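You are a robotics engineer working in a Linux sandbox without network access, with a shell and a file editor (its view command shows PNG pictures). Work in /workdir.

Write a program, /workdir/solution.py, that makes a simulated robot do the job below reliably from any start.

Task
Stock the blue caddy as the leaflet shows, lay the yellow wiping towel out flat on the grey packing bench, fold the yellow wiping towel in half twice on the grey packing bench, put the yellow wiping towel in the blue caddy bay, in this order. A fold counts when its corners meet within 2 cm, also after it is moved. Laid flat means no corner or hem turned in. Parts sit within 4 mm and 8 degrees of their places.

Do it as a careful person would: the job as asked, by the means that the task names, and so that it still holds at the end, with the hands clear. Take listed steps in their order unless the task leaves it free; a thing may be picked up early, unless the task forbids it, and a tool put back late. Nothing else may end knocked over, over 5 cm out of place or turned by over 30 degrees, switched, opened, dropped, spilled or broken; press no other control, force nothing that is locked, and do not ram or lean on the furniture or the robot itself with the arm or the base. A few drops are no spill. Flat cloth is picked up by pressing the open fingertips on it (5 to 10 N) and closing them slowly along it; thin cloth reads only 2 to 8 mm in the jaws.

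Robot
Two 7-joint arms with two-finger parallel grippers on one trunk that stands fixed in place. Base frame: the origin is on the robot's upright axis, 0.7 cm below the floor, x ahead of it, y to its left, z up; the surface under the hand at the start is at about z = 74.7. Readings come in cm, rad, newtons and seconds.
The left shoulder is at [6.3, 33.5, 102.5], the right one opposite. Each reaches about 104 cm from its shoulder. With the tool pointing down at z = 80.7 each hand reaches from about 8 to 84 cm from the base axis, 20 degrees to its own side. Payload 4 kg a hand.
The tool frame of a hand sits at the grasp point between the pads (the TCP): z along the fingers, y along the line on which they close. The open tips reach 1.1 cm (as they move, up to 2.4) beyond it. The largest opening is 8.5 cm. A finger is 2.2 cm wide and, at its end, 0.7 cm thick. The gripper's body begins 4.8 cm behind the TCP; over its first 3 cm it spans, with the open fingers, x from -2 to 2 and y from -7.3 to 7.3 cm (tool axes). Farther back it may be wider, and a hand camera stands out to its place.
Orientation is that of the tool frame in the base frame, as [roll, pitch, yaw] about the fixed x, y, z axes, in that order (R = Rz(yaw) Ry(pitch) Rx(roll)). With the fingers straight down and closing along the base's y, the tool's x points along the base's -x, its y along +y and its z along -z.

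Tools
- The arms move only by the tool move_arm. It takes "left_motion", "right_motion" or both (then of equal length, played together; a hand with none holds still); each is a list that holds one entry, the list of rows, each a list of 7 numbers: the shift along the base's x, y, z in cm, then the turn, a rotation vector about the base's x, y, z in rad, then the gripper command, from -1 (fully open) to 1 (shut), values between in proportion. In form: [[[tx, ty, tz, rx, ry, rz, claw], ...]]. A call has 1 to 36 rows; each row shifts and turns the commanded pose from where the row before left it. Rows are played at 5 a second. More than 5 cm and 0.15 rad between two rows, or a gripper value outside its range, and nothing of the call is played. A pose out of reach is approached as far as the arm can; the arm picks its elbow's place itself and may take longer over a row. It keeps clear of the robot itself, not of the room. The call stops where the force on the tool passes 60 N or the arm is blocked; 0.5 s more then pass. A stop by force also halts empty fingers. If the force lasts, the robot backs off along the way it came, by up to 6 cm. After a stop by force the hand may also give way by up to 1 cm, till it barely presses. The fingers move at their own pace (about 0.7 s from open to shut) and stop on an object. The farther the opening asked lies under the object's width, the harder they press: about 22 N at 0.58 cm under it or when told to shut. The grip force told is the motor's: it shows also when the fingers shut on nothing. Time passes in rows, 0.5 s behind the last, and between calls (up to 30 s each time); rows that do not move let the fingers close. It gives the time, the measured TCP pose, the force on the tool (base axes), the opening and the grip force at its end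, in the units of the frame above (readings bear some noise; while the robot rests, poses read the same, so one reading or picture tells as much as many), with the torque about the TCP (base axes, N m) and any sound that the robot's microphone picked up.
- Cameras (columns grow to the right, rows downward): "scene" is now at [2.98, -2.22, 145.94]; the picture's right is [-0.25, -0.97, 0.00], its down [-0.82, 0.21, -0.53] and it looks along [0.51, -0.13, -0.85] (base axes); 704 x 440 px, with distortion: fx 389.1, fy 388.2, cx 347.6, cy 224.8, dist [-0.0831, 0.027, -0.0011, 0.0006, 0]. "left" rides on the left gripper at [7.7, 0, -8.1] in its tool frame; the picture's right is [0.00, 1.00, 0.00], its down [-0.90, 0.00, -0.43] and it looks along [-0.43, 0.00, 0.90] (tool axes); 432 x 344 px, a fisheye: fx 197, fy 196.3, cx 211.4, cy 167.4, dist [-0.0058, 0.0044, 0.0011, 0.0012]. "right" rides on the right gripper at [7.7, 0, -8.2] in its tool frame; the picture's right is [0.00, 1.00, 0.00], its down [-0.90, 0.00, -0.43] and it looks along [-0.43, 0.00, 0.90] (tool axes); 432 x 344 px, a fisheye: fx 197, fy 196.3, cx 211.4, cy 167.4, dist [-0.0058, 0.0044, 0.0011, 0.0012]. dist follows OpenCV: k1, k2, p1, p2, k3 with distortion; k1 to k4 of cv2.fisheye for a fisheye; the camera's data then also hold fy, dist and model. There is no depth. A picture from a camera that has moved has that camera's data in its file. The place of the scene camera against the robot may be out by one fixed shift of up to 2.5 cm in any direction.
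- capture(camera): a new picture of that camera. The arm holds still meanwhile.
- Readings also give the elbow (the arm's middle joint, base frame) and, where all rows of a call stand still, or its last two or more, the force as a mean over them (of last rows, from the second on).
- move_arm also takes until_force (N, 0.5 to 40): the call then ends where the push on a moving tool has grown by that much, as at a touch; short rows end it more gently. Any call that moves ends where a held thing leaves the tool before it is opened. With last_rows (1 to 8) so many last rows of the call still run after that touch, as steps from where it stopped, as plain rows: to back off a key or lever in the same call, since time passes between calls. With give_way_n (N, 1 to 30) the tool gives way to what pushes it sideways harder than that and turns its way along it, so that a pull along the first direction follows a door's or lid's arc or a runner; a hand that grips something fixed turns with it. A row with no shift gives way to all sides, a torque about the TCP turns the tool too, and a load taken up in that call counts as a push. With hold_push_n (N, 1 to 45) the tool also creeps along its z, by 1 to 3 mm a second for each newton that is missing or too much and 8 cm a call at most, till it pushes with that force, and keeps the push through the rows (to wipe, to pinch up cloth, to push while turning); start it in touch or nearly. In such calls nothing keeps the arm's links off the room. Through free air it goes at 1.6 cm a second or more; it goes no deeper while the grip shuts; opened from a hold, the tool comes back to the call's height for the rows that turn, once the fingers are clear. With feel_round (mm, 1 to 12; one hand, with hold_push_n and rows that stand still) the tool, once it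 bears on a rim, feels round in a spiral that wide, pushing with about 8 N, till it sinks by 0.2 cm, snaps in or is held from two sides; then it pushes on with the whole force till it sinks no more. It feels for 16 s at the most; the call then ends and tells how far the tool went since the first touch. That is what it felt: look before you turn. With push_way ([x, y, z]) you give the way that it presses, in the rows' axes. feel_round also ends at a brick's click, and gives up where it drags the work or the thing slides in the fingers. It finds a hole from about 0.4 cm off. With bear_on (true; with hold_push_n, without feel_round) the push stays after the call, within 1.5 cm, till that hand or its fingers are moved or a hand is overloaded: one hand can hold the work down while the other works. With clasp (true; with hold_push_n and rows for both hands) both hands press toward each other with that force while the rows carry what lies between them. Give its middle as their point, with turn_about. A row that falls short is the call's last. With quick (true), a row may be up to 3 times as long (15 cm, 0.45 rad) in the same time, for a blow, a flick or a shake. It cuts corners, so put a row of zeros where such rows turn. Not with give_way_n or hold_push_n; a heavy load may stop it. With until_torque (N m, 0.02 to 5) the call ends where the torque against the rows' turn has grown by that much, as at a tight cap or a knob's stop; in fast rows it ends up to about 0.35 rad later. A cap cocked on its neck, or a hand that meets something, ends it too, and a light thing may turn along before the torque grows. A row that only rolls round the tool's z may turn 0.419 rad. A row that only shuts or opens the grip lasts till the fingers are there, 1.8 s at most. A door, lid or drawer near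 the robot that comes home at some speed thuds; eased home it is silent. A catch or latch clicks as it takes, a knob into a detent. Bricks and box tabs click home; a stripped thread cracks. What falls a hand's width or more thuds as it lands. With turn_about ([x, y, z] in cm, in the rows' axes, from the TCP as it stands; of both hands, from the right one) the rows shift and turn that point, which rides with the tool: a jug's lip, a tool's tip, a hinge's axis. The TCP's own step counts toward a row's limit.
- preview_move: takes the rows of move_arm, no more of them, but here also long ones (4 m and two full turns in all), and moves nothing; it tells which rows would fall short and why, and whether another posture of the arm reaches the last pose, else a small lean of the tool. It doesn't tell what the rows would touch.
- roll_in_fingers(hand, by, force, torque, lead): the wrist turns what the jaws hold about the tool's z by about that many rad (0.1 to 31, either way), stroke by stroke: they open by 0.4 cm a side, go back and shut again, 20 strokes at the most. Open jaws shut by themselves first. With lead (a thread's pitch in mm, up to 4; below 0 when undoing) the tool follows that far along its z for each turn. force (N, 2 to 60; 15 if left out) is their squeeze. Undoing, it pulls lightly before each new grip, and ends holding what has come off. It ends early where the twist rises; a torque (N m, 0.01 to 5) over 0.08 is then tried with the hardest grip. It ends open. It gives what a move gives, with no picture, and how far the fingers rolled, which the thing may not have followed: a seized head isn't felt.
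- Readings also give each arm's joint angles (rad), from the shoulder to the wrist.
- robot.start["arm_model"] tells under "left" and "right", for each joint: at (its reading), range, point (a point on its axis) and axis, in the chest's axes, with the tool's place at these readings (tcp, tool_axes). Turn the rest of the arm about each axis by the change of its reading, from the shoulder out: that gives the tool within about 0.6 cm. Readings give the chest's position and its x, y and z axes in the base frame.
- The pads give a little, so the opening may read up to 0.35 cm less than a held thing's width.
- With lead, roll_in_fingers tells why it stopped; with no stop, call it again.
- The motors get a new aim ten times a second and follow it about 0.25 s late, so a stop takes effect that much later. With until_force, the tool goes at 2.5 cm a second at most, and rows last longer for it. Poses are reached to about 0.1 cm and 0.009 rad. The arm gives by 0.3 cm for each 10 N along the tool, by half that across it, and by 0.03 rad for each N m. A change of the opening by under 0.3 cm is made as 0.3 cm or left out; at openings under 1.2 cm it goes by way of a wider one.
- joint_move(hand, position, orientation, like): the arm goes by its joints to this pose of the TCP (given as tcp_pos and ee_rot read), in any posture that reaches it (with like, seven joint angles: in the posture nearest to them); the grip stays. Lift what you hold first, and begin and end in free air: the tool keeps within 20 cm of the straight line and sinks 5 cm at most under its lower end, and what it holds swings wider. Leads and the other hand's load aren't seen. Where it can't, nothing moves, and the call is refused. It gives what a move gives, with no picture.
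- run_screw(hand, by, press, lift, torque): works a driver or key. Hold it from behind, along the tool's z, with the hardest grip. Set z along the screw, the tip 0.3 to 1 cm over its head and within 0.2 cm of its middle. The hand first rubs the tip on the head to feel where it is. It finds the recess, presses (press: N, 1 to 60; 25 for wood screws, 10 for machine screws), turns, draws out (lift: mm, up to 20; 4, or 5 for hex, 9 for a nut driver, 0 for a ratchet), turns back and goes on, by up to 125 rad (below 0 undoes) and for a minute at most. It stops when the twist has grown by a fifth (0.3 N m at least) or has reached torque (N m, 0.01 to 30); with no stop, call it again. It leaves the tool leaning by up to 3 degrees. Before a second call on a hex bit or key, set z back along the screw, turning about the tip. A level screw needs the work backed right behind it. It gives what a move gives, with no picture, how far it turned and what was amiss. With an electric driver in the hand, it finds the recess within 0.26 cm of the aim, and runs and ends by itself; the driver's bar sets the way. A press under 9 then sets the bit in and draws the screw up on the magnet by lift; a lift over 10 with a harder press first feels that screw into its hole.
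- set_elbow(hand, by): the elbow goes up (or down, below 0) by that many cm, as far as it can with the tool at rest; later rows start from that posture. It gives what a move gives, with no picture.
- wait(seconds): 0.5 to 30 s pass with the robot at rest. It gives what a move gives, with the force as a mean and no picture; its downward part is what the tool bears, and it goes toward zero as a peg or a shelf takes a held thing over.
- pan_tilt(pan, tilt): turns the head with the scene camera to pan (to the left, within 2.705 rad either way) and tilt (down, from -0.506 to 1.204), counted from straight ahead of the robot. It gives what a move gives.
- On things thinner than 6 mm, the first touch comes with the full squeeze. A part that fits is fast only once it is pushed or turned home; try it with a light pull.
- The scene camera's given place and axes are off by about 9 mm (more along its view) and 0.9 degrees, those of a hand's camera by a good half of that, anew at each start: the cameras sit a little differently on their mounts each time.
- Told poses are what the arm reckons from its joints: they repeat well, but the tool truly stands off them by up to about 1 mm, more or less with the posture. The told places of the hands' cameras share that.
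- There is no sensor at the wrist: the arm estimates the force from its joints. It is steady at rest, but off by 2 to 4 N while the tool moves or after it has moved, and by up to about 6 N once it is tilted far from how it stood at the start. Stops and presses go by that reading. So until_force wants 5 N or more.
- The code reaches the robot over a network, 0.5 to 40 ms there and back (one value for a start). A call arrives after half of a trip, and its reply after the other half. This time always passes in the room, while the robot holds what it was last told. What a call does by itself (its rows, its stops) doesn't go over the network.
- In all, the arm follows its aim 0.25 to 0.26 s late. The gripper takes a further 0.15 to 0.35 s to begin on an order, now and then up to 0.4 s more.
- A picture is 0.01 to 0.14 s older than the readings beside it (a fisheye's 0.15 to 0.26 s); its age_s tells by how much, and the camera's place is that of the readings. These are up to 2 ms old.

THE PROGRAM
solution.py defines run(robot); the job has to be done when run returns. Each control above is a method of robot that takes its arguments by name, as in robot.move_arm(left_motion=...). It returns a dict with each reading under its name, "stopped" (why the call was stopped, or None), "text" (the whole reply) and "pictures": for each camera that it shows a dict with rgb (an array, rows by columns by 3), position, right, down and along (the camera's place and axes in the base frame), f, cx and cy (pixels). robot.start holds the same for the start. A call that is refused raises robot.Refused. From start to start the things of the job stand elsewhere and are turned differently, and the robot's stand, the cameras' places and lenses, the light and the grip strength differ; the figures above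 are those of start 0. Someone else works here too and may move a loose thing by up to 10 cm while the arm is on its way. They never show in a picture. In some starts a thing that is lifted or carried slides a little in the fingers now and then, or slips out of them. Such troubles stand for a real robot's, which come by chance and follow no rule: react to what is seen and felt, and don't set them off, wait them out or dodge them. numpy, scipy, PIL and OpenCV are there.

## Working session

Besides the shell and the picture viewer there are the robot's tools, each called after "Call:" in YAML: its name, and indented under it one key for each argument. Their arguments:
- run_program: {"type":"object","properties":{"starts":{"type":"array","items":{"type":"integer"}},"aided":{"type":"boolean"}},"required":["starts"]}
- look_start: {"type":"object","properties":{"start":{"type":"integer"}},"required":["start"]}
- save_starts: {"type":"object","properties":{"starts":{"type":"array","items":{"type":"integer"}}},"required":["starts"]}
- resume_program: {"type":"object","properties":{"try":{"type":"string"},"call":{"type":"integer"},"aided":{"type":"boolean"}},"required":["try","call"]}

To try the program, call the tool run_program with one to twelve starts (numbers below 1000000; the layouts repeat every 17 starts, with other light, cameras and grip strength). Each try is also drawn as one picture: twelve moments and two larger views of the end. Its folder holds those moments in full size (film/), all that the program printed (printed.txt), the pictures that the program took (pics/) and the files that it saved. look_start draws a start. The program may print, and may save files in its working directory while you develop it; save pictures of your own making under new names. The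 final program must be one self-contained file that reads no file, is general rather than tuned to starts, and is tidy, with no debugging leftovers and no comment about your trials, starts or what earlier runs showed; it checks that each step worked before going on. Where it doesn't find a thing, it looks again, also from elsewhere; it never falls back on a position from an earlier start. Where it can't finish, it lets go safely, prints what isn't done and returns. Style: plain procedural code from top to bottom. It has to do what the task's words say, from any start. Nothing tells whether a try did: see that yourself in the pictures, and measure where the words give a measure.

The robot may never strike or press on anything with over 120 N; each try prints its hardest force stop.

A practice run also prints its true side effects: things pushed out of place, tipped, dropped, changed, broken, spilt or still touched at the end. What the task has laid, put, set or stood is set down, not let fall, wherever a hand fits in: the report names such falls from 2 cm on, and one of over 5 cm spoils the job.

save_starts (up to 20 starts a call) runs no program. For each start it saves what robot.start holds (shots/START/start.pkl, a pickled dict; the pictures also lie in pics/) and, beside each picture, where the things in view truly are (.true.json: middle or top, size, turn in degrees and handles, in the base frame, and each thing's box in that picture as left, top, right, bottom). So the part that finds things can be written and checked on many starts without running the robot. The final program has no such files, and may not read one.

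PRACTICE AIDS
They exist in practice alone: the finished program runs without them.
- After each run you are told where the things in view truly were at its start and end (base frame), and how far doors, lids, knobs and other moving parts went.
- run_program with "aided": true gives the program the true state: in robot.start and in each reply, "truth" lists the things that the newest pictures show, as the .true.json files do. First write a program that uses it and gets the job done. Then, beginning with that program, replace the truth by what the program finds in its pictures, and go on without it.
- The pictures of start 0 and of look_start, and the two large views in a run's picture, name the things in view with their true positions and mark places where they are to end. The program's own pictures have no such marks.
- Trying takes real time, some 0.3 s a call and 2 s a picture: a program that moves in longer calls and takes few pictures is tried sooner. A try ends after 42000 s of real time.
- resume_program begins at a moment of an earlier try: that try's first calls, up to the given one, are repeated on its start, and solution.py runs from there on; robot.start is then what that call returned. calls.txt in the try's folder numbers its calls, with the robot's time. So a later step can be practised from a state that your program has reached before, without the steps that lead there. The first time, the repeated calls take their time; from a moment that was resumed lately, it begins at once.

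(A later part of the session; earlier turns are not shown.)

```bash
cd /workdir && cat src/p7_towel.py src/p8a_handle.py
```

```text
# --------------------------------------------------------- seeing the towel

TOWEL, CELL = 33.6, 0.2


def outlines(views, colour, height):
    """Outlines (anticlockwise, points CELL apart, largest first) of what has a colour in every view that sees it."""
    corner = vec(S["front"] - 10, -85, height)
    ground = corner + grid(np.arange(0, 80, CELL), np.arange(0, 110, CELL), [0])[:, :, 0]
    agreed, seen_at_all = np.ones(ground.shape[:2], np.float32), False
    for view in views:
        pixels = project(view, ground.astype(np.float32))
        seen = in_sight(view, pixels)
        agreed = np.where(seen, np.minimum(agreed, sample(colour_map(view, colour), pixels)), agreed)
        seen_at_all = seen_at_all | seen
    mask = (cv2.GaussianBlur(agreed * seen_at_all, (0, 0), 0.8) > 0.5).astype(np.uint8)
    found = []
    for contour in sorted(cv2.findContours(mask, cv2.RETR_EXTERNAL, cv2.CHAIN_APPROX_NONE)[0], key=cv2.contourArea):
        if cv2.contourArea(contour) * CELL ** 2 > 60:
            cells = cv2.approxPolyDP(contour, 0.7, True)[:, 0, ::-1]
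            points = corner + CELL * np.c_[cells, np.zeros(len(cells))][[*range(len(cells)), 0]]
            along = np.r_[0, np.cumsum(length(np.diff(points, axis=0)))]
            found.insert(0, np.transpose([np.interp(np.arange(0, along[-1], CELL), along, c) for c in points.T]))
    return found


def area(outline):
    return cv2.contourArea(outline[:, :2].astype(np.float32))


def corner_angles(outline, span):
    """At each point of an outline, the inner angle in degrees between the points span before and after."""
    ahead, behind = (np.roll(outline, -k * round(span / CELL), 0) - outline for k in (1, -1))
    return np.degrees(heading(behind.T) - heading(ahead.T)) % 360


def corners_of(outline):
    """The outline's tips as (how unlike a flat corner, place, way inward), the best first."""
    angles = np.array([corner_angles(outline, span) for span in (1.4, 2.6, 4.0)])
    mean, reach = angles.mean(0), round(3 / CELL)
    tips = (mean < 140) & (mean <= np.min([np.roll(mean, k) for k in range(-reach, reach + 1)], 0))
    inward = unit(unit(np.roll(outline, reach, 0) - outline) + unit(np.roll(outline, -reach, 0) - outline))
    unlike = np.abs(angles - [[100], [95], [93]]).mean(0)
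    return sorted([(unlike[k], outline[k] * [1, 1, 0], inward[k]) for k in np.flatnonzero(tips)], key=lambda c: c[0])


def four_corners(outline):
    """The corners (anticlockwise) of a roughly oblong outline, from the run of its sides near each."""
    box = np.c_[cv2.boxPoints(cv2.minAreaRect(outline[:, :2].astype(np.float32))), np.zeros(4)]
    corners = []
    for k, corner in enumerate(box):
        axes = unit([box[(k + 1) % 4] - corner, box[k - 1] - corner])
        local, lines = (outline - corner) @ axes.T, []
        for along, off in (local.T, local.T[::-1]):
            near = (along > off + 1.5) & (along < 10) & (off < 4)
            lines.append(np.polyfit(along[near], off[near], 1) if near.sum() > 15 else (0, 0))
        corners.append(corner + np.linalg.solve([[-lines[0][0], 1], [1, -lines[1][0]]], np.array(lines)[:, 1]) @ axes)
    return np.array(corners)


def named_corners(outline, degrees=0):
    """The near left, near right, far right and far left corner for someone who looks toward degrees."""
    corners = four_corners(outline)
    return np.roll(corners, -np.argmin((corners + np.roll(corners, -1, 0)) @ flat_way(degrees)), 0)


def views_of(middle):
    """Pictures of a place on the bench, by the left hand from above and by the head."""
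    for back, left, yaw in ((13, 2, 170), (10, 5, 155), (5, 5, 135)):
        views = tour([(middle[0] - back, middle[1] + left, 25, yaw, -15)])
        if views:
            break
    park("left")
    return views + [look("scene")]


def see_towel(middle):
    """The outline of the towel, which is expected round a place and as high as that."""
    for offset in ((0, 0, 0), (0, 18, 0), (15, 0, 0)):
        found = outlines(views_of(middle + offset), "towel", max(middle[2], 0.3))
        if found:
            S["towel"] = found[0]
            return found[0]
    raise Trouble("the towel is not to be seen")


def corner_view(corner, outward):
    """A close picture of a corner by the left hand, from above and a little from outside."""
    camera = corner + 3.0 * unit(outward)
    set_jaws(["left"], WIDEST)
    for aside in (0, -30, 30, -60, 60, -90, 90, -120, 120):
        yaw = np.degrees(heading(outward)) + aside
        views = tour([(*(camera - 7.7 * flat_way(yaw))[:2], 11, yaw + 180, 0)])
        if views:
            rise("left")
            return views[0]
    return views_of(corner)[0]


def layer_corners(view, corner, axes):
    """The layers' corners that show near the folded towel's open corner, from which its hems run along two axes.

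    They are the tips of its outline, and the innermost place from which two edges run like hems.
    """
    cell, hems = 0.05, []
    plane = corner + grid(*[np.arange(-3, 8, cell)] * 2) @ axes
    pixels = project(view, plane)
    hidden = ~in_sight(view, pixels)
    cloth = ((sample(colour_map(view, "towel"), pixels) > 0.5) | hidden).astype(np.uint8)
    for k, axis in enumerate(axes):
        edge = edge_strength(view, *project_edges(view, plane, axis)) * ~hidden * cv2.dilate(cloth, np.ones((7, 7)))
        edge = cv2.dilate(cv2.blur(np.moveaxis(edge, k, 0), (1, 9)), np.ones((1, 5)))
        hems.append(np.moveaxis(cv2.blur(edge, (1, 50), anchor=(0, 0)), 0, k))
    merit = np.minimum(np.minimum(*hems), 0.4) * (length(plane - corner) < 6.5) + 0.02 * plane @ axes.sum(0)
    cells = np.vstack(cv2.findContours(cloth, cv2.RETR_EXTERNAL, cv2.CHAIN_APPROX_NONE)[0] or [[[(0, 0)]]])[:, 0]
    outline = plane[cells[:, 1], cells[:, 0]]
    tips = (corner_angles(outline, 0.5 * CELL / cell) < 135) & (length(outline - corner) < 5)
    tips &= (cells.min(1) > 0) & ~hidden[cells[:, 1], cells[:, 0]]
    return np.vstack([outline[tips], plane.reshape(-1, 3)[merit.argmax()] - 0.25 * axes.sum(0)])


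def corner_gap(outline, degrees):
    """How far apart the corners of the folded towel are; they lie far left for someone who looks toward degrees."""
    near, _, right, corner = named_corners(outline, degrees) + (outline[0, 2] + 0.6) * UP
    axes = unit([near - corner, right - corner])
    corners = layer_corners(corner_view(corner, -axes.sum(0)), corner, axes)
    return length(corners[:, None] - corners).max()


def choose_site():
    """Find room for the open towel on the bench, right of the caddy and clear of other laundry."""
    views = views_of(vec(0, -30, 0))
    refit_caddy(views)
    caddy = on_caddy(grid(np.linspace(-1, 1, 12) * CADDY_HALF[0], [-CADDY_HALF[1]], [0]).reshape(-1, 3))
    heaps = [heap for heap in outlines(views, "blue", 0.3) if heap[:, 1].mean() < caddy[:, 1].min()]
    circles = [cv2.minEnclosingCircle(heap[:, :2].astype(np.float32)) for heap in heaps]
    S["heaps"] = [(vec(*middle, 0), radius - 1.5) for middle, radius in circles]
    S["laundry"] = others = np.vstack(heaps + [np.zeros((0, 3))])
    options = []
    for x in S["front"] + TOWEL / 2 + np.arange(2.5, 12):
        left = caddy[np.abs(caddy[:, 0] - x) < TOWEL / 2 + 2, 1].min()
        right = others[np.abs(others[:, 0] - x) < TOWEL / 2, 1].max(initial=left - TOWEL - 6)
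        options.append((min(left - right, TOWEL + 1) - 0.1 * x, x, min((left + right) / 2, left - TOWEL / 2 - 1.0)))
    S["site"] = vec(*max(options)[1:], 0)


# ------------------------------------------------------- handling the towel
# A track is a list of (point, axes) for a pinched place of the towel; the jaws
# close along the first of the axes.  A kind of pinch is the opening that it
# begins with, whether one finger stays put, whether it is to take the top layer
# alone, and by how many degrees the jaws may be askew.

NO_LAYER, ONE_LAYER = 0.15, 0.72
ASKEW = 0, 12, -12, 25, -25
AT_CORNER = 4.4, True, True, ASKEW
AT_HEM = 5.0, False, False, ASKEW
AT_MIDDLE = 5.0, False, False, (0,)
AT_END = 5.8, True, False, (0,)
STROKE = 8.0, True, False, ASKEW


def facing(degrees):
    return yawed(np.radians(degrees))


def track_poses(hand, grip, track):
    """Tool poses along a track; grip is the tool's orientation in the track's axes."""
    return [tip_pose(hand, point, axes @ grip) for point, axes in track]


def approach(track, kind):
    """A track, preceded by the way down of the open hand."""
    (point, axes), (width, one_sided) = track[0], kind[:2]
    return [(point - one_sided * width / 2 * axes[:, 0] + height * UP, axes) for height in (14, 0)] + track


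def follow(hand, track, kind, grip):
    """Where the arm is at each step if the hand pinches with a grip and follows a track; None if it cannot."""
    holding = hand in S["pinched"]
    if not holding:
        p, R = track_poses(hand, grip, approach(track, kind)[1:2])[0]
        x, y, _ = ((S["laundry"] - p - tip_reach(0.0) * R[:, 2]) @ yawed(heading(R[:, 1]))).T
        if abs(R[2, 1]) > 0.03 or np.any(beyond(np.abs(x) - kind[0] / 2, np.abs(y) - PAD) < 0.8):
            return None
    poses = track_poses(hand, grip, track[:1] * 2 + track if holding else approach(track, kind))
    poses += withdrawal(hand, *poses[-1])
    lifted = [(p + 1.2 * UP, R) for p, R in poses]
    if holding:
        q, ease = joint_angles(hand), path_ease(hand, joint_angles(hand), poses) + 0.5
    elif min(hand_room(lifted[:2], kind[0]), hand_room(lifted[2:], 2.5)) < 0.6:
        return None
    else:
        q, ease = best_posture(hand, poses)
    if ease < 0.5:
        return None
    balls = []
    for p, R in poses:
        solved = solve_arm(hand, q, p, R)
        q = q if solved is None else solved
        balls.append(arm_balls(hand, q))
    return balls


def plan_pinch(tracks, kind):
    """Grips with which the hands can follow tracks without meeting each other, or None; a hand that holds keeps its."""
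    options = itertools.product(kind[3], range(-48, 49, 8), (90, 270), sorted(tracks))
    options = sorted(options, key=lambda o: (2 * abs(o[0]) + abs(o[1])) * (2 if o[3] == "left" else 1))
    grips, found = [(hand, grip) for hand, grip in S["pinched"].items() if hand in tracks], []
    grips += [(hand, tool_down(skew + flip, lean)) for skew, lean, flip, hand in options if hand not in S["pinched"]]
    for hand, grip in grips:
        balls = follow(hand, tracks[hand], kind, grip)
        if balls is None:
            continue
        if len(tracks) == 1 and ball_room(balls[:3], other_arm(hand)) > 1:
            return {hand: grip}
        for other, other_grip, other_balls in found:
            if other != hand and ball_room(balls, other_balls) > 1.5:
                return {hand: grip, other: other_grip}
        found.append((hand, grip, balls))
    return None


def sweep(hands, push, width, one_sided):
    """Bear on the cloth with the fingertips and go slowly to an opening, in stages that renew the push."""
    for hand in hands:
        shift_hand(hand, -UP * pose(hand)[0][2], step=0.25, until_force=6)
    first, places = S["jaws"][hand], {hand: pose(hand)[0] for hand in hands}
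    stages = np.linspace(first, width, int(abs(width - first) / 1.9) + 2)
    for before, after in zip(stages, stages[1:]):
        paths, widths = {}, [before] * 3 + list(np.linspace(before, after, 5))
        for hand in hands:
            p, R = pose(hand)
            start, way = vec(*places[hand][:2], p[2]), one_sided * R @ S["pinched"][hand][0]
            paths[hand] = [(start + (first - was) / 2 * way, R, to) for was, to in zip(widths, widths[1:] + [after])]
        with contextlib.suppress(Slip):
            glide(paths, rest=1, hold_push_n=push, push_way=[0, 0, -1])
    command("move_arm", **{hand + "_motion": [[[0] * 6 + [1 - 2 * width / WIDEST]] * 2] for hand in hands})


def check_unmoved(hand):
    """Make sure, with a hand's camera, that the towel still lies where it was last seen."""
    view, outline = look(hand), S["towel"][::5]
    inward = np.cross(UP, unit(np.roll(outline, -1, 0) - np.roll(outline, 1, 0)))
    in_front = np.sum(inward * (outline - camera_pose(view)[0]), 1) > 0
    shifts = grid(np.arange(-10, 11), np.arange(-10, 11), [0]).reshape(-1, 1, 3)
    inside, seen = colour_at([view], outline + 1.2 * inward + shifts, "towel")
    outside, _ = colour_at([view], (outline - 1.5 * inward)[in_front] + shifts, "towel")
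    misses = (np.sum((seen > 0) & (inside < 0.3), 1) + np.sum(outside > 0.7, 1)) / (seen.sum(1) + 20)
    if misses[len(shifts) // 2] > misses.min() + 0.2:
        raise Trouble("the towel is no longer where it was")


def thin_out(hand):
    """Grip a pinched ridge higher and higher, till the layers inside it are left out."""
    p, R = pose(hand)
    for height in (1.4, 1.8, 2.15, 2.5):
        if opening(hand) > ONE_LAYER:
            with contextlib.suppress(Slip):
                glide({hand: [(*pose(hand), 2.0)] * 3 + [(p + height * UP, R)] * 2})
            set_jaws([hand], 0.0, 0.0)


def pinch(options, kind):
    """Pinch up the towel at the beginning of the first set of tracks that the hands can follow; returns that set."""
    for tracks in options:
        grips = plan_pinch(tracks, kind)
        if grips:
            break
    else:
        raise NoWay("the towel cannot be reached there")
    width, one_sided, top_alone, _ = kind
    hands = [hand for hand in tracks if hand not in S["pinched"]]
    poses = {hand: track_poses(hand, grips[hand], approach(tracks[hand], kind)) for hand in hands}
    set_jaws(hands, width)
    for hand in hands:
        travel(hand, poses[hand])
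    check_unmoved(hands[0])
    S["pinched"].update(grips)
    glide({hand: [(poses[hand][1][0] + 3.0 * UP, poses[hand][1][1])] for hand in hands}, step=3.0, rest=1)
    sweep(hands, 8, 0.0, one_sided)
    for hand in hands:
        if top_alone:
            thin_out(hand)
        if opening(hand) < NO_LAYER:
            raise Trouble(f"the {hand} hand did not get the towel")
    return tracks


def carry(tracks, first=0, last=None, step=2.0, rest=0):
    """Move the pinched places of the towel along a part of their tracks."""
    glide({hand: track_poses(hand, S["pinched"][hand], tracks[hand][first:last]) for hand in tracks}, step, rest)
    if any(opening(hand) < NO_LAYER for hand in tracks):
        raise Slip("the towel slipped out of the fingers")


def withdrawal(hand, p, R):
    """Poses on which a hand draws its fingers off the cloth and rises, bringing its jaws level."""
    level = turn(unit(np.cross(UP, R[:, 1])) * np.arctan2(R[2, 1], length(R[:2, 1]))) @ R
    return [(p - 3.5 * R[:, 2], R), tip_pose(hand, (p - 3.5 * R[:, 2]) * [1, 1, 0] + 17 * UP, level)]


def release(hands, width=4.0, smooth=False):
    """Let go of the towel; to smooth the pinched ridges out, the fingers bear on it while they open."""
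    if smooth:
        sweep(hands, 4.5, width, True)
    paths, rises = {}, {}
    for hand in hands:
        p, R = pose(hand)
        raised = p + UP * abs(R[2, 1]) * (width - opening(hand)) / 2
        back, up = withdrawal(hand, raised, R)
        paths[hand] = [(p, R, max(width / 2, S["jaws"][hand])), ((p + raised) / 2, R, width)] + [(raised, R)] * 3 + [back]
        rises[hand] = [up]
        del S["pinched"][hand]
    glide(paths, step=1.0)
    glide(rises)


def smooth_out(point, toward):
    """Pin the towel at a point with one finger of the left hand, and stroke it with the other toward a second point."""
    track = [(point, yawed(heading(point - toward)))]
    grips = plan_pinch({"left": track}, STROKE)
    if not grips:
        raise NoWay("the towel cannot be reached there")
    poses = track_poses("left", grips["left"], approach(track, STROKE))
    set_jaws(["left"], 1.3)
    travel("left", poses)
    S["pinched"].update(grips)
    glide({"left": [(poses[2][0] + 4.5 * UP, poses[2][1])]}, step=3.0, rest=1)
    release(["left"], STROKE[0], smooth=True)


def wipe(ends, stroke):
    """Let go at the ends of tracks and stroke on from there; the rear finger goes by (ahead, height, opening)."""
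    paths = {hand: [] for hand in ends}
    for hand, (end, axes) in ends.items():
        grip = S["pinched"].pop(hand)
        for ahead, height, width in stroke:
            p, R = tip_pose(hand, (end + (ahead + width / 2) * axes[:, 0]) * [1, 1, 0] + height * UP, axes @ grip)
            p += width / 2 * (R @ grip[0] - axes[:, 0]) + (tip_reach(0) - tip_reach(width)) * R[:, 2]
            paths[hand].append((p + 0.75 * abs(R[2, 1]) * UP, R, width))
    glide(paths, step=0.8, rest=1)
    glide({hand: withdrawal(hand, *pose(hand)) for hand in ends})


def put_down_towel():
    """After trouble: lay what the hands hold of the towel on the bench, and take them up."""
    with contextlib.suppress(Trouble):
        low = [hand for hand in S["pinched"] if opening(hand) < NO_LAYER or pose(hand)[0][2] < 7]
        if low:
            release(low, 5.0)
        for hand in HANDS:
            if hand not in S["pinched"]:
                park(hand)
    hands = list(S["pinched"])
    if hands:
        shift = (S["site"] - np.mean([pose(hand)[0] for hand in hands], 0)) * [1, 1, 0]
        with contextlib.suppress(Trouble):
            glide({hand: [tip_pose(hand, pose(hand)[0] * [1, 1, share] + shift + offset, pose(hand)[1])
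                          for share, offset in ((1, (8, 0, 0)), (0, (-10, 0, 4)))] for hand in hands}, step=2.0)
        release(hands)


def laying(end, axes, degrees, drop, drag, end_height=0.9):
    """A track that lays down cloth which hangs by drop, and drags it, so that it stretches from end toward degrees."""
    way = drop + drag
    return [(end + distance * flat_way(degrees) + max(height, end_height) * UP, axes) for distance, height in
            ((way + 1.5, drop + 3), (way, drop), (0.5 * way, 0.5 * drop), (0.17 * way, 0.12 * drop), (0, 0))]


def by_corner(place, inward, hem):
    """Where to pinch by a corner, sweeping along its hem to the left (1) or right (-1) of the way inward."""
    axes = yawed(heading(inward) + hem * np.pi / 4)
    return place + axes @ vec(AT_CORNER[0] + 1.2, -1.3 * hem, 0), axes
```

```bash
cd /workdir && cat src/p8b_lay.py src/p8c_fold.py; cat dev/traces.py dev/harness.py
```

```text
# ----------------------------------------------------- laying the towel out

def square_tracks(starts, side, drag):
    """Tracks that lift the towel by a left and a right corner and lay it out with these near (side -1) or far (1)."""
    tracks, across = {}, unit((starts[0][0] - starts[1][0]) * [1, 1, 0])
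    twist = wrapped(np.pi / 2 - heading(across))
    for hand, (point, axes), sign in zip(HANDS, starts, (1, -1)):
        corner = TOWEL / 2 * vec(side, sign, 0)
        end, end_axes = by_corner(S["site"] + corner, -corner, side * sign)
        offset = 0.97 * (end - S["site"])[1] * across
        tracks[hand] = [(point, axes), (point + 14 * UP, axes)]
        tracks[hand] += [(S["site"] + yawed(share * twist) @ offset + height * TOWEL * UP,
                          turn(share * turn_of(end_axes @ axes.T)) @ axes) for share, height in ((0.1, 0.9), (0.55, 1.05))]
        tracks[hand] += laying(end, end_axes, 90 + 90 * side, TOWEL - 2, drag)
    return tracks


def straight_run(outline, first, way):
    """How far an outline goes on straight from one of its points, forward (1) or backward (-1)."""
    points = np.roll(outline, -first, 0)[::way][round(1.5 / CELL):round(TOWEL / CELL)]
    off = np.cross(unit(points[round(4 / CELL)] - points[0]), points - points[0])[:, 2]
    return 1.5 + CELL * np.argmax(np.r_[np.abs(off) > 0.3 + 0.08 * length(points - points[0]), True])


def trail(tips):
    """Hang the towel from a tip by the right hand and trail it over the bench; returns the hand's track from there."""
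    anchor, options = vec(S["front"] + 5, S["site"][1] - 22, 0), []
    onward = [(anchor + [18, 2, 31], facing(80))] + laying(anchor, facing(80), 0, 26, 4, 2.0)
    finish = square_tracks([(anchor + [20, 15, 0], facing(225)), onward[-1]], 1, 2)["right"]
    for (_, place, inward), yaw, hem in itertools.product(tips[:3], (45, 135, 225), (-1, 1)):
        point, axes = by_corner(place, inward, hem)
        options.append({"right": [(point, axes), (point + 12 * UP, axes), (S["site"] + [10, 3, 36], facing(yaw))]
                        + laying(anchor + [0, 4, 0], facing(yaw), 43, 40, 1, 8.0) + onward + finish})
    tracks = pinch(options, AT_CORNER)
    carry(tracks, 1, 4, step=3.0, rest=4)
    carry(tracks, 4, 8)
    return tracks["right"][7:14]


def unfurl(right):
    """Open the towel that the right hand has trailed, going on along that hand's track.

    Trailed by a corner, the towel shows the opposite one.  Held by the first and by the hem beside
    the opposite one, it hangs in two unequal halves; laid down so, a neighbour of the first corner
    sticks out alone.  By these two it is laid out.
    """
    outline, options = see_towel(S["site"] + [8, 3, 0]) * [1, 1, 0], []
    tail = np.argmax(length(outline - right[0][0]))
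    for run, way in sorted(((straight_run(outline, tail, way), way) for way in (1, -1)), reverse=True):
        steps = np.rint((np.clip(run - 3.5, 5, 9) * way + vec(-2, 0, 2)) / CELL).astype(int)
        before, hem, after = outline[(tail + steps) % len(outline)]
        axes = yawed(heading(after - before))
        line = hem + 1.4 * axes[:, 1] - right[0][0]
        span, turned = vec(0, length(line) - 1.5, 0), yawed(np.pi / 2 - heading(line)) @ axes
        options.append({"left": [(right[0][0] + line, axes)] + [(p + span, turned) for p, _ in right[1:]]})
    tracks = {"right": right, **pinch(options, AT_HEM)}
    carry(tracks, 1, 3, rest=4)
    carry(tracks, 3)
    release(["left"])

    tips, options = [tip for tip in corners_of(see_towel(S["site"])) if 20 < length(tip[1] - right[-1][0]) < TOWEL + 2], []
    for (_, place, inward), hem, drag in itertools.product(tips, (1, -1), (6, 2)):
        if place[0] > right[-1][0][0] + 12:
            options.append(square_tracks([by_corner(place, inward, hem), right[-1]], 1, drag))
    lay_square(options)


def lay_square(options):
    """Lift the towel by two neighbouring corners and lay it out, dragging it so that nothing stays tucked under."""
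    tracks = pinch(options, AT_CORNER)
    carry(tracks, 1, 5, rest=4)
    carry(tracks, 5)
    release(HANDS, AT_CORNER[0] + 0.6, smooth=True)


def neighbours(tips):
    """Pairs of tips (anticlockwise) that look like the ends of one hem, the best first."""
    pairs = []
    for first, second in itertools.permutations(tips, 2):
        hem = second[1] - first[1]
        askew = np.degrees(np.abs(wrapped(vec(heading(first[2]), heading(second[2]) - np.pi / 2) - heading(hem) - np.pi / 4)))
        if TOWEL - 11 < length(hem) < TOWEL + 1.5 and askew.max() < 35 and max(first[0], second[0]) < 25:
            pairs.append((first[0] + second[0] + 0.5 * askew.sum() + 2 * abs(length(hem) - TOWEL), first, second))
    return [pair[1:] for pair in sorted(pairs, key=lambda pair: pair[0])]


def spread(pairs):
    """Lay the towel out anew by one of some pairs of corners, keeping the same face up."""
    options = []
    for pair, (side, drags) in itertools.product(pairs[:3], ((1, (6, 2)), (-1, (12, 4)))):
        starts = [by_corner(*corner[1:], side * sign) for corner, sign in zip(pair[::-side], (1, -1))]
        if unit(starts[0][0] - starts[1][0])[1] > -0.3:
            options += [square_tracks(starts, side, drag) for drag in drags]
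    lay_square(options)


def turn_over(starts, kind):
    """Pick the towel up at the first of some places that a hand can reach, and lay it down afresh."""
    options = [{hand: [(point + height * UP, axes) for height in (0, 30)] + [(S["site"] + 36 * UP, axes)]
                + laying(S["site"] - [11, 0, 0], axes, 10, 28, 0, 3.0)}
               for (point, axes), hand in itertools.product(starts, HANDS)]
    tracks = pinch(options, kind)
    carry(tracks, 1)
    release(list(tracks))


def edge_places(outline, first):
    """Places to pinch all round an outline, beginning at a share of it."""
    places = []
    for share in first + 0.382 * np.arange(12):
        before, edge, after = outline[(int(share * len(outline)) + np.array([-10, 0, 10])) % len(outline)] * [1, 1, 0]
        axes = yawed(heading(after - before))
        places.append((edge + 2 * axes[:, 1], axes))
    return places


def is_flat(outline):
    """Whether an outline is that of the whole towel, with no corner or hem turned in."""
    corners = four_corners(outline)
    sides = length(corners - np.roll(corners, 1, 0))
    missing = length(outline[:, None, :2] - corners[:, :2]).min(0)
    return area(outline) > 0.94 * TOWEL ** 2 and np.abs(sides - TOWEL).max() < 1.6 and missing.max() < 1.0


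def lay_out():
    """Work on the towel till it lies flat; returns its outline then."""
    spreads = 0
    for count in range(14):
        park("right")
        outline = see_towel(S["site"])
        if is_flat(outline):
            return outline
        tips = corners_of(outline)
        try:
            with contextlib.suppress(NoWay):
                if spreads < (4 if area(outline) > 0.8 * TOWEL ** 2 else 1):
                    spreads += 1
                    spread(neighbours(tips))
                    continue
            spreads = 0
            try:
                right = trail(tips)
            except NoWay:
                turn_over(edge_places(outline, 0.3 * count), AT_HEM)
            else:
                unfurl(right)
        except Trouble as trouble:
            print(f"towel: {trouble}; looking again")
            put_down_towel()
    raise Trouble("the towel does not come to lie flat")


# -------------------------------------------------------- folding the towel

GREATEST_GAP, GOOD_GAP = 2.0, 1.4
FOLDED_HEIGHT = 1.4


def crease_tracks(ends, end, side, tip):
    """Tracks that lift the towel by the left and right end of a crease and lay it down doubled, open to the left.

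    On the way it turns to the left (side 1) or right (-1).  Pinching a little askew sets the upper
    half forward by half of what it gains as the inner one in the next fold.
    """
    start, yaw, end_yaw = np.mean(ends, 0), np.degrees(heading(ends[0] - ends[1])) - 90, 90 * side
    yaw, drop, tracks = end_yaw + (yaw - end_yaw + 180) % 360 - 180, 14.0, {}
    for hand, sign in zip(HANDS, (1, -1)):
        offset = vec(0, sign * (length(ends[0] - ends[1]) / 2 - 1.6), 0)
        lay = laying(end + facing(end_yaw) @ offset, facing(end_yaw), 90, drop, 5, 1.4)
        lift = (yaw, 10, 0), (yaw, 0, drop + 5), ((yaw + end_yaw) / 2, 0, drop + 6)
        tracks[hand] = [(start + facing(turned) @ offset + height * UP, facing(turned + askew))
                        for turned, askew, height in lift]
        tracks[hand] += [(lay[0][0] + 2 * UP, lay[0][1])]
        tracks[hand] += [(point, axes @ turn([0, -side * tip * share, 0]))
                         for (point, axes), share in zip(lay, (0, 0, 0.3, 0.9, 1))]
    return tracks


def fold_first(outline):
    """Fold the flat towel so that it lies lengthwise before the robot."""
    corners, options = four_corners(outline), []
    middles = (corners + np.roll(corners, 1, 0)) / 2
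    for k, side, tip in itertools.product(range(4), (1, -1), (0.6, 0.3, 0.0)):
        ends = middles[[k, k - 2]]
        ahead = np.cross(unit(ends[0] - ends[1]), UP)
        turning = abs(wrapped(side * np.pi / 2 - heading(ahead)))
        if turning < 2.4 and ahead[0] > -0.7:
            tracks = crease_tracks(ends + 0.2 * side * ahead, S["site"] - [0, 7, 0], side, tip)
            options.append((turning - 0.1 * side - tip, tracks))
    tracks = pinch([tracks for _, tracks in sorted(options, key=lambda option: option[0])], AT_MIDDLE)
    carry(tracks, 1, 5, step=1.6, rest=5)
    carry(tracks, 5, step=1.3)
    release(HANDS)


def fold_second(outline):
    """Lay the near end of the doubled towel on its far end, and wipe down the hem that this turns back."""
    near_left, near_right, far_right, far_left = named_corners(outline)
    axes, tracks = yawed(heading(far_left + far_right - near_left - near_right)), {}
    for hand, near, far, inset in (("left", near_left, far_left, -2.3), ("right", near_right, far_right, 2.3)):
        start, end = near + axes @ vec(6.0, inset, 0), far + axes @ vec(-6.1, inset, 0)
        tracks[hand] = [(start + share * (end - start) + height * UP, axes)
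                        for share, height in ((0, 0), (0.12, 5), (0.45, 9.5), (0.75, 7), (1, 2.5), (1.35, 2.5))]
    carry(pinch([tracks], AT_END), 1, -1, step=1.3)
    wipe({hand: track[-2] for hand, track in tracks.items()},
         [(0, 2.5, 2), (-1, 2.7, 4)] + [(-3.5, 3.2, 7)] * 4 + [(4.5, 3.0, 7)])


def stow(outline):
    """Draw the folded towel by its last crease over the caddy's rim; hung up, its layers would shift.

    It follows the hand like a trailer, turning about a place near its other end.
    """
    left, right = named_corners(outline)[:2]
    axes, trailer = yawed(heading(right - left) + np.pi / 2), 12.0
    point = (left + right) / 2 + 3.4 * axes[:, 0]
    pivot, lined_up = point + trailer * axes[:, 0], on_caddy([BAY_MIDDLE, -CADDY_HALF[1] - 21, 0])
    first, last = heading(axes[:, 0]), S["caddy"][2] - np.pi / 2
    towing = heading(pivot - lined_up + 3 * axes[:, 0])
    track = [(point, axes)]
    for about, yaws in ((pivot, (first, towing)), (lined_up, np.linspace(towing, last, 5))):
        track += [(about - trailer * yawed(yaw)[:, 0] + 2.2 * UP, yawed(yaw)) for yaw in yaws]
    over_rim = (-16, 6.5, 0.6), (-11, 7, 0.7), (-5, 6.5, 0.8), (1, 4.5, 1), (7.2, 2.8, 1), (6.8, 2.6, 0)
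    options = [{"left": track + [(on_caddy([BAY_MIDDLE, y, z]), yawed(last) @ turn([0, tip * share, 0]))
                                 for y, z, share in over_rim]} for tip in (0.6, 0.3, 0.0)]
    carry(pinch(options, AT_END), 1, step=1.4)
    release(["left"], 3.4)


def is_folded(outline, times):
    """Whether an outline is that of the towel folded in half once, lengthwise, or twice."""
    corners = named_corners(outline)
    sides, due = length(corners - np.roll(corners, 1, 0)), TOWEL / vec(times, 2, times, 2)
    return np.abs(sides - due).max() < 2.0 and abs(area(outline) / due[0] / due[1] - 0.98) < 0.11


def in_bay(outline):
    x, y, _ = own_axes(outline, S["caddy"]).T
    return max(x.max() - INSERT_FRONT, -x.min() - CADDY_HALF[0], np.abs(y).max() - CADDY_HALF[1]) < 0.3


def neaten(outline, degrees):
    """Stroke rucks out of the folded towel's top layer while its corners are apart; returns how far they then are."""
    near_left, _, far_right, far_left = named_corners(outline, degrees)
    along, across = unit(far_left - near_left), unit(far_right - far_left)
    gap = corner_gap(outline, degrees)
    for _ in range(2):
        if gap > GOOD_GAP:
            for pin in (near_left + 2.2 * along + 4 * across, far_left - 11.5 * along + 3.2 * across):
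                with contextlib.suppress(NoWay):
                    smooth_out(pin, far_left + 2 * across)
            gap = corner_gap(outline, degrees)
    return gap


def attempt(step, outline, fits):
    """Do a step with the towel; after trouble it is tried again while the towel's outline still fits it."""
    for _ in range(4):
        try:
            step(outline)
            break
        except Trouble as trouble:
            print(f"towel: {trouble}; looking again")
            put_down_towel()
            outline = see_towel(outline.mean(0))
            if not fits(outline):
                break
    park("right")


def fold_and_stow(outline, strict):
    """Fold the flat towel and put it in the bay; returns what is amiss, if anything, and where its corners are."""
    attempt(fold_first, outline, is_flat)
    outline = see_towel(S["site"] + 0.6 * UP)
    if not is_folded(outline, 1):
        return "its first fold is not even", outline, 0
    attempt(fold_second, outline, lambda seen: is_folded(seen, 1))
    outline = see_towel(S["site"] + [TOWEL / 4, 0, FOLDED_HEIGHT])
    if not is_folded(outline, 2) or neaten(outline, 0) > GREATEST_GAP and strict:
        return "its second fold is not even", outline, 0
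    attempt(stow, outline, lambda seen: is_folded(seen, 2) and not in_bay(seen))
    outline = see_towel(on_caddy([BAY_MIDDLE, 0, CADDY_FLOOR + FOLDED_HEIGHT]))
    if not in_bay(outline):
        return "it does not lie in the bay", outline, -90
    if not is_folded(outline, 2) or neaten(outline, -90) > GREATEST_GAP:
        return "its corners do not meet in the bay", outline, -90
    return None, outline, -90


def unfold(outline, degrees):
    """Hang the folded towel up by its top corner, far left for someone who looks toward degrees, and lay it down."""
    near, _, right, corner = named_corners(outline, degrees)
    inward = unit(near - corner) + unit(right - corner)
    starts = [by_corner(corner + depth * inward, inward, hem) for depth in (0.8, 1.8) for hem in (-1, 1)]
    turn_over(starts + edge_places(outline, 0), AT_CORNER)


def do_towel():
    """Lay the towel out, fold it and stow it, beginning anew if the result is not good."""
    for tries_left in (3, 2, 1, 0):
        amiss, outline, degrees = fold_and_stow(lay_out(), strict=tries_left > 0)
        if not amiss:
            return
        if not tries_left:
            raise Trouble(f"the towel is not in order: {amiss}")
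        print(f"towel: {amiss}; beginning anew")
        attempt(lambda seen: unfold(seen, degrees), outline, lambda seen: is_folded(seen, 2))


for _n,_a in (('search_part',1),('measure_frame',0),('aim_head',0),('pick_up',1),('insert',1),('is_seated',1),('transfer',1)): _trace(_n,_a)
for _n in ('stock_part','survey'): _trace(_n,1,True)
_rc=refit_caddy
def refit_caddy(v):
    r=_rc(v); log(' = caddy',r,S['caddy']); return r
_mb=measure_bench
def measure_bench(v): _mb(v); log('BENCH',S['wall'],S['front'],S['back'],S['stand'])
_fp=fit_part
def fit_part(*a,**k): _D['fit']=r=_fp(*a,**k); return r
_ch=check_hold
def check_hold(name,*a):
    hold=S['hold']; r=_ch(name,*a); p,R=pose('left'); t=true_part(name); new=S['hold']
    log('HOLD',name[:5],r,'dfoot',R@(new[0]-hold[0]),'dax',(R@(new[1]-hold[1]))[:2],*(['Terr',t[0]-p-R@(new[0]+new[1]*part_height(name)/2),t[1]] if t else []),'w',opening('left'),'pic',_D['pic']-1); return r
_pt=plan_transfer
def plan_transfer(name,ends):
    t=_time.process_time(); r=_pt(name,ends); log('PLAN',name[:5],S['parts'].get(name),'true',true_part(name),'hold',r[0],'to',r[1],r[2][1][1],r[2][-2][1],'%.0fs'%(_time.process_time()-t)); return r
_is=is_seated
def is_seated(name):
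    _D['fit']=None; r=_is(name); t=true_part(name); f=_D['fit']
    if f: log('SEAT',name[:5],r,f[0]-seat(name),f[1][:2],f[2],*(['T',t[0]-seat(name)-UP*part_height(name)/2,t[1]] if t else []))
    return r
def mark(): pass
def tw(tag=''):
    t={t['name']:t for t in _D.get('last_truth') or []}.get('yellow wiping towel')
    if t:
        c=to_bench(t['own_corners']); d=length((c[:,None]-c)[...,:2]); g=d.max() if d.max()<20 else min(max(d[0,1],d[2,3]),max(d[0,3],d[1,2]))
        log('TW',tag,_D['pic'],' '.join('(%.1f %.1f %.1f)'%tuple(q) for q in c),'open',t['lies_open'],'top %.1f'%(t['top_z']-S['origin'][2]),'GAP %.1f'%g if g<8 and tag=='see' else '')
_carry=carry
def carry(*a,**k):
    _carry(*a,**k)
    if _D.get('film'): look('scene'); tw('carry')
_st=see_towel
def see_towel(*a,**k): r=_st(*a,**k); tw('see'); log('QUAD',area(r),' '.join('(%.1f %.1f)'%tuple(q[:2]) for q in four_corners(r))); return r
for _n in ('mark','trail','spread','turn_over','fold_first','fold_second','stow'): _trace(_n,0,True)
_trace('plan_pinch',0)
_pinch=pinch
def pinch(*a,**k):
    try: return _pinch(*a,**k)
    finally:
        if _D.get('film'):
            for h in S['pinched']: look(h)
            tw('pinch')
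def tc():
    look('scene'); tw('tc'); return np.array([to_bench(q)*[1,1,0] for q in _D['truth']['yellow wiping towel']['own_corners']])
def prep(robot):
    begin(robot); find_caddy(); park("right"); measure_frame(); park("left"); aim_head()
    S.update(wall=32.6,front=-20.4,back=39.2,stand=vec(-.5,21.2,0),stocked=list(HOLES),parts={n:(seat(n),UP) for n in HOLES})
    choose_site(); log('SITE',S['site'],S['heaps'])
_co=corners_of
def corners_of(o): r=_co(o); log('TIPS',' '.join('%.0f(%.0f %.0f %.0f°)'%(a,*p[:2],np.degrees(heading(w))) for a,p,w in r)); return r
_sw=sweep
def sweep(hands,push,width,*a):
    _sw(hands,push,width,*a)
    if not width: log('RES pinch',*[x for h in hands for x in (h[0],opening(h))])
def res(tag,yaw=0):
    if 'yellow wiping towel' not in _D['truth']: return
    c=to_bench(_D['truth']['yellow wiping towel']['own_corners'])
    if tag=='f1':
        i=np.argsort(c[:,0]); n,f=i[:2],i[2:]
        hems=[(a,b) for a in f for b in n if (a-b)%2]
        if len(hems)!=2: log('RES f1 ??',c); _D['order']=[0,1,2,3]; return
        lo,up=sorted(hems,key=lambda h:c[h[0],2]+c[h[1],2]); _D['order']=[lo[0],up[0],up[1],lo[1]]; c=c[_D['order']]
        log('RES f1 far (%.1f %.1f) near (%.1f %.1f)'%(*(c[1]-c[0])[:2],*(c[2]-c[3])[:2]))
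    else:
        c=c[_D['order']]@facing(yaw); log('RES',tag,*[a+'('+' '.join('%.1f'%v for v in (c[1:,k]-c[0,k] if k<2 else c[3:,2]))+')' for k,a in enumerate('xyz')],'GAP %.1f'%length((c[:,None]-c)[...,:2]).max())
_isf=is_folded
def is_folded(o,times):
    r=_isf(o,times)
    if times==1 and r: res('f1')
    if not r: log('RES notfolded',times)
    return r
_cg=corner_gap
def corner_gap(o,deg):
    r=_cg(o,deg); log('CLOSE',_D['pic'])
    if 'order' in _D and 'yellow wiping towel' in _D['truth']: res('%s%d est%.1f'%('B' if deg else 'b',_D['pic'],r),deg)
    else: log('RES est%.1f'%r)
    return r
for _n in ('unfold','do_towel'): _trace(_n,0,True)
def pop():
    import fcntl
    with open('/workdir/dev/queue.txt','r+') as f:
        fcntl.flock(f,fcntl.LOCK_EX); L=f.read().strip().split('\n'); f.seek(0); f.truncate(); f.write('\n'.join(L[1:]))
    log('RES',L[0]); return L[0]

# ===== development harness (not part of the final program) =====
import pickle as _pk, time as _time, os as _os, copy as _copy, traceback as _tb, builtins as _bi, json as _json
np.set_printoptions(precision=2,suppress=True,linewidth=200)
_D={'n':0,'pic':0,'truth':{}}
_NAMES={'hydrometer':'bulb hydrometer','water bottle':'top-up water bottle','grease tub':'terminal grease tub','soda bottle':'soda wash bottle','minus adapter':'minus post adapter','plus adapter':'plus post adapter','fuse tube':'spare fuse tube','brush':'terminal brush'}
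def _fmt(a):
    if isinstance(a,(float,np.floating)): return f'{a:.2f}'
    if isinstance(a,(tuple,list)): return '('+' '.join(_fmt(b) for b in a)+')'
    if isinstance(a,dict): return 'view%s'%a.get('n') if 'rgb' in a else '{'+' '.join(f'{k}:{_fmt(v)}' for k,v in a.items())+'}'
    if isinstance(a,np.ndarray) and a.shape==(3,3): return 'R(%.0f,%.0f,%.0f)'%(np.degrees(heading(a[:,1]))-90,np.degrees(np.arctan2(a[2,0]*-1,-a[2,2])),np.degrees(np.arcsin(a[2,1].clip(-1,1))))
    if isinstance(a,np.ndarray) and a.size>16: return 'arr%s'%(a.shape,)
    if callable(a): return a.__name__
    return ' '.join(str(a).split())
def log(*a):
    if 'f' not in _D: _D['f']=open('log.txt','w')
    _bi.print(*[_fmt(x) for x in a],file=_D['f'],flush=True)
def print(*a): log('PRINT',*a); _bi.print(*a)
def _state(): return _copy.deepcopy({k:v for k,v in S.items() if k not in('robot','clouds')})
def true_part(name):
    t=_D['truth'].get(_NAMES[name])
    return None if t is None else (to_bench(t['centre']),t['tilt'],t['yaw'])
class _Robot:
    def __init__(s,r): s.r=r; s.start=r.start; s.Refused=r.Refused
    def __getattr__(s,name):
        def f(**k):
            _D['n']+=1
            if _D['n']>_D.get('limit',1150) or _time.time()-_D.setdefault('t0',_time.time())>_D.get('real',7800): raise RuntimeError('dev limit')
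            try: r=getattr(s.r,name)(**k)
            except s.Refused as e: log('!! REFUSED',_D['n'],name,str(e)); raise
            if name=='capture':
                _D['truth'].update({t['name']:t for t in r.get('truth') or []}); _D['last_truth']=r.get('truth'); return r
            hands=[h for h in HANDS if h+'_motion' in k or k.get('hand')==h]
            old=S['reading']; S['reading']=r
            log('   #%d'%_D['n'],name[:5],'t%.0f'%r['time_s'],*[x for h in hands for x in (h[0],*pose(h),'F',np.round(r[h+'_wrist_force']).astype(int),'w',opening(h),'q3',joint_angles(h)[2],'ey',to_bench(r[h+'_elbow'])[1])],{a:b for a,b in k.items() if a.startswith(('until','hold','feel','give'))} or '')
            S['reading']=old
            x=[l for l in r['text'].split('\n') if not l.startswith(('time_s','left_','right_','chest','head pan','taken','left joints allow','right joints allow','stops so far')) and 'as was asked' not in l]
            if x: log('!! NOTE',_D['n'],' | '.join(x))
            return r
        return f
_make_view=make_view
def make_view(camera,picture):
    _D['pic']+=1; v=_make_view(camera,picture); v['n']=_D['pic']
    p=dict(picture); p['rgb']=cv2.imencode('.png',p['rgb'])[1]
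    _pk.dump((camera,p,_state(),_D.get('last_truth')),open('v%03d.pkl'%_D['pic'],'wb')); log('   #%d pic'%_D['n'],_D['pic'],camera)
    return v
def _trace(name,args=9,mark=False):
    if name not in globals(): return
    g=globals()[name]
    def f(*a,**k):
        t=_time.process_time()
        if mark:
            log('>>',name,*a[:args],'at call',_D['n']); _pk.dump(_state(),open('ck%d.pkl'%_D['n'],'wb'))
        try: r=g(*a,**k)
        except Trouble as e: log('!! TROUBLE in',name,str(e)); raise
        log(' =',name,*a[:args],'->',r,'[%.1fs]'%(_time.process_time()-t)); return r
    f.__name__=name; globals()[name]=f
exec(open('/workdir/dev/traces.py').read())
_run=globals().get('dev_run') or run
def run(robot):
    try: _run(_Robot(robot))
    except Exception as e: log('!! CRASH',_tb.format_exc()[-900:]); _bi.print('CRASH',repr(e)[:100])
def resume(robot,folder,call):
    S.clear(); S.update(_pk.load(open(f'/workdir/runs/{folder}/ck{call}.pkl','rb')),robot=robot,clouds={}); _D['n']=call
    if 'left_tcp_pos' in robot.start: S['reading']=robot.start
```

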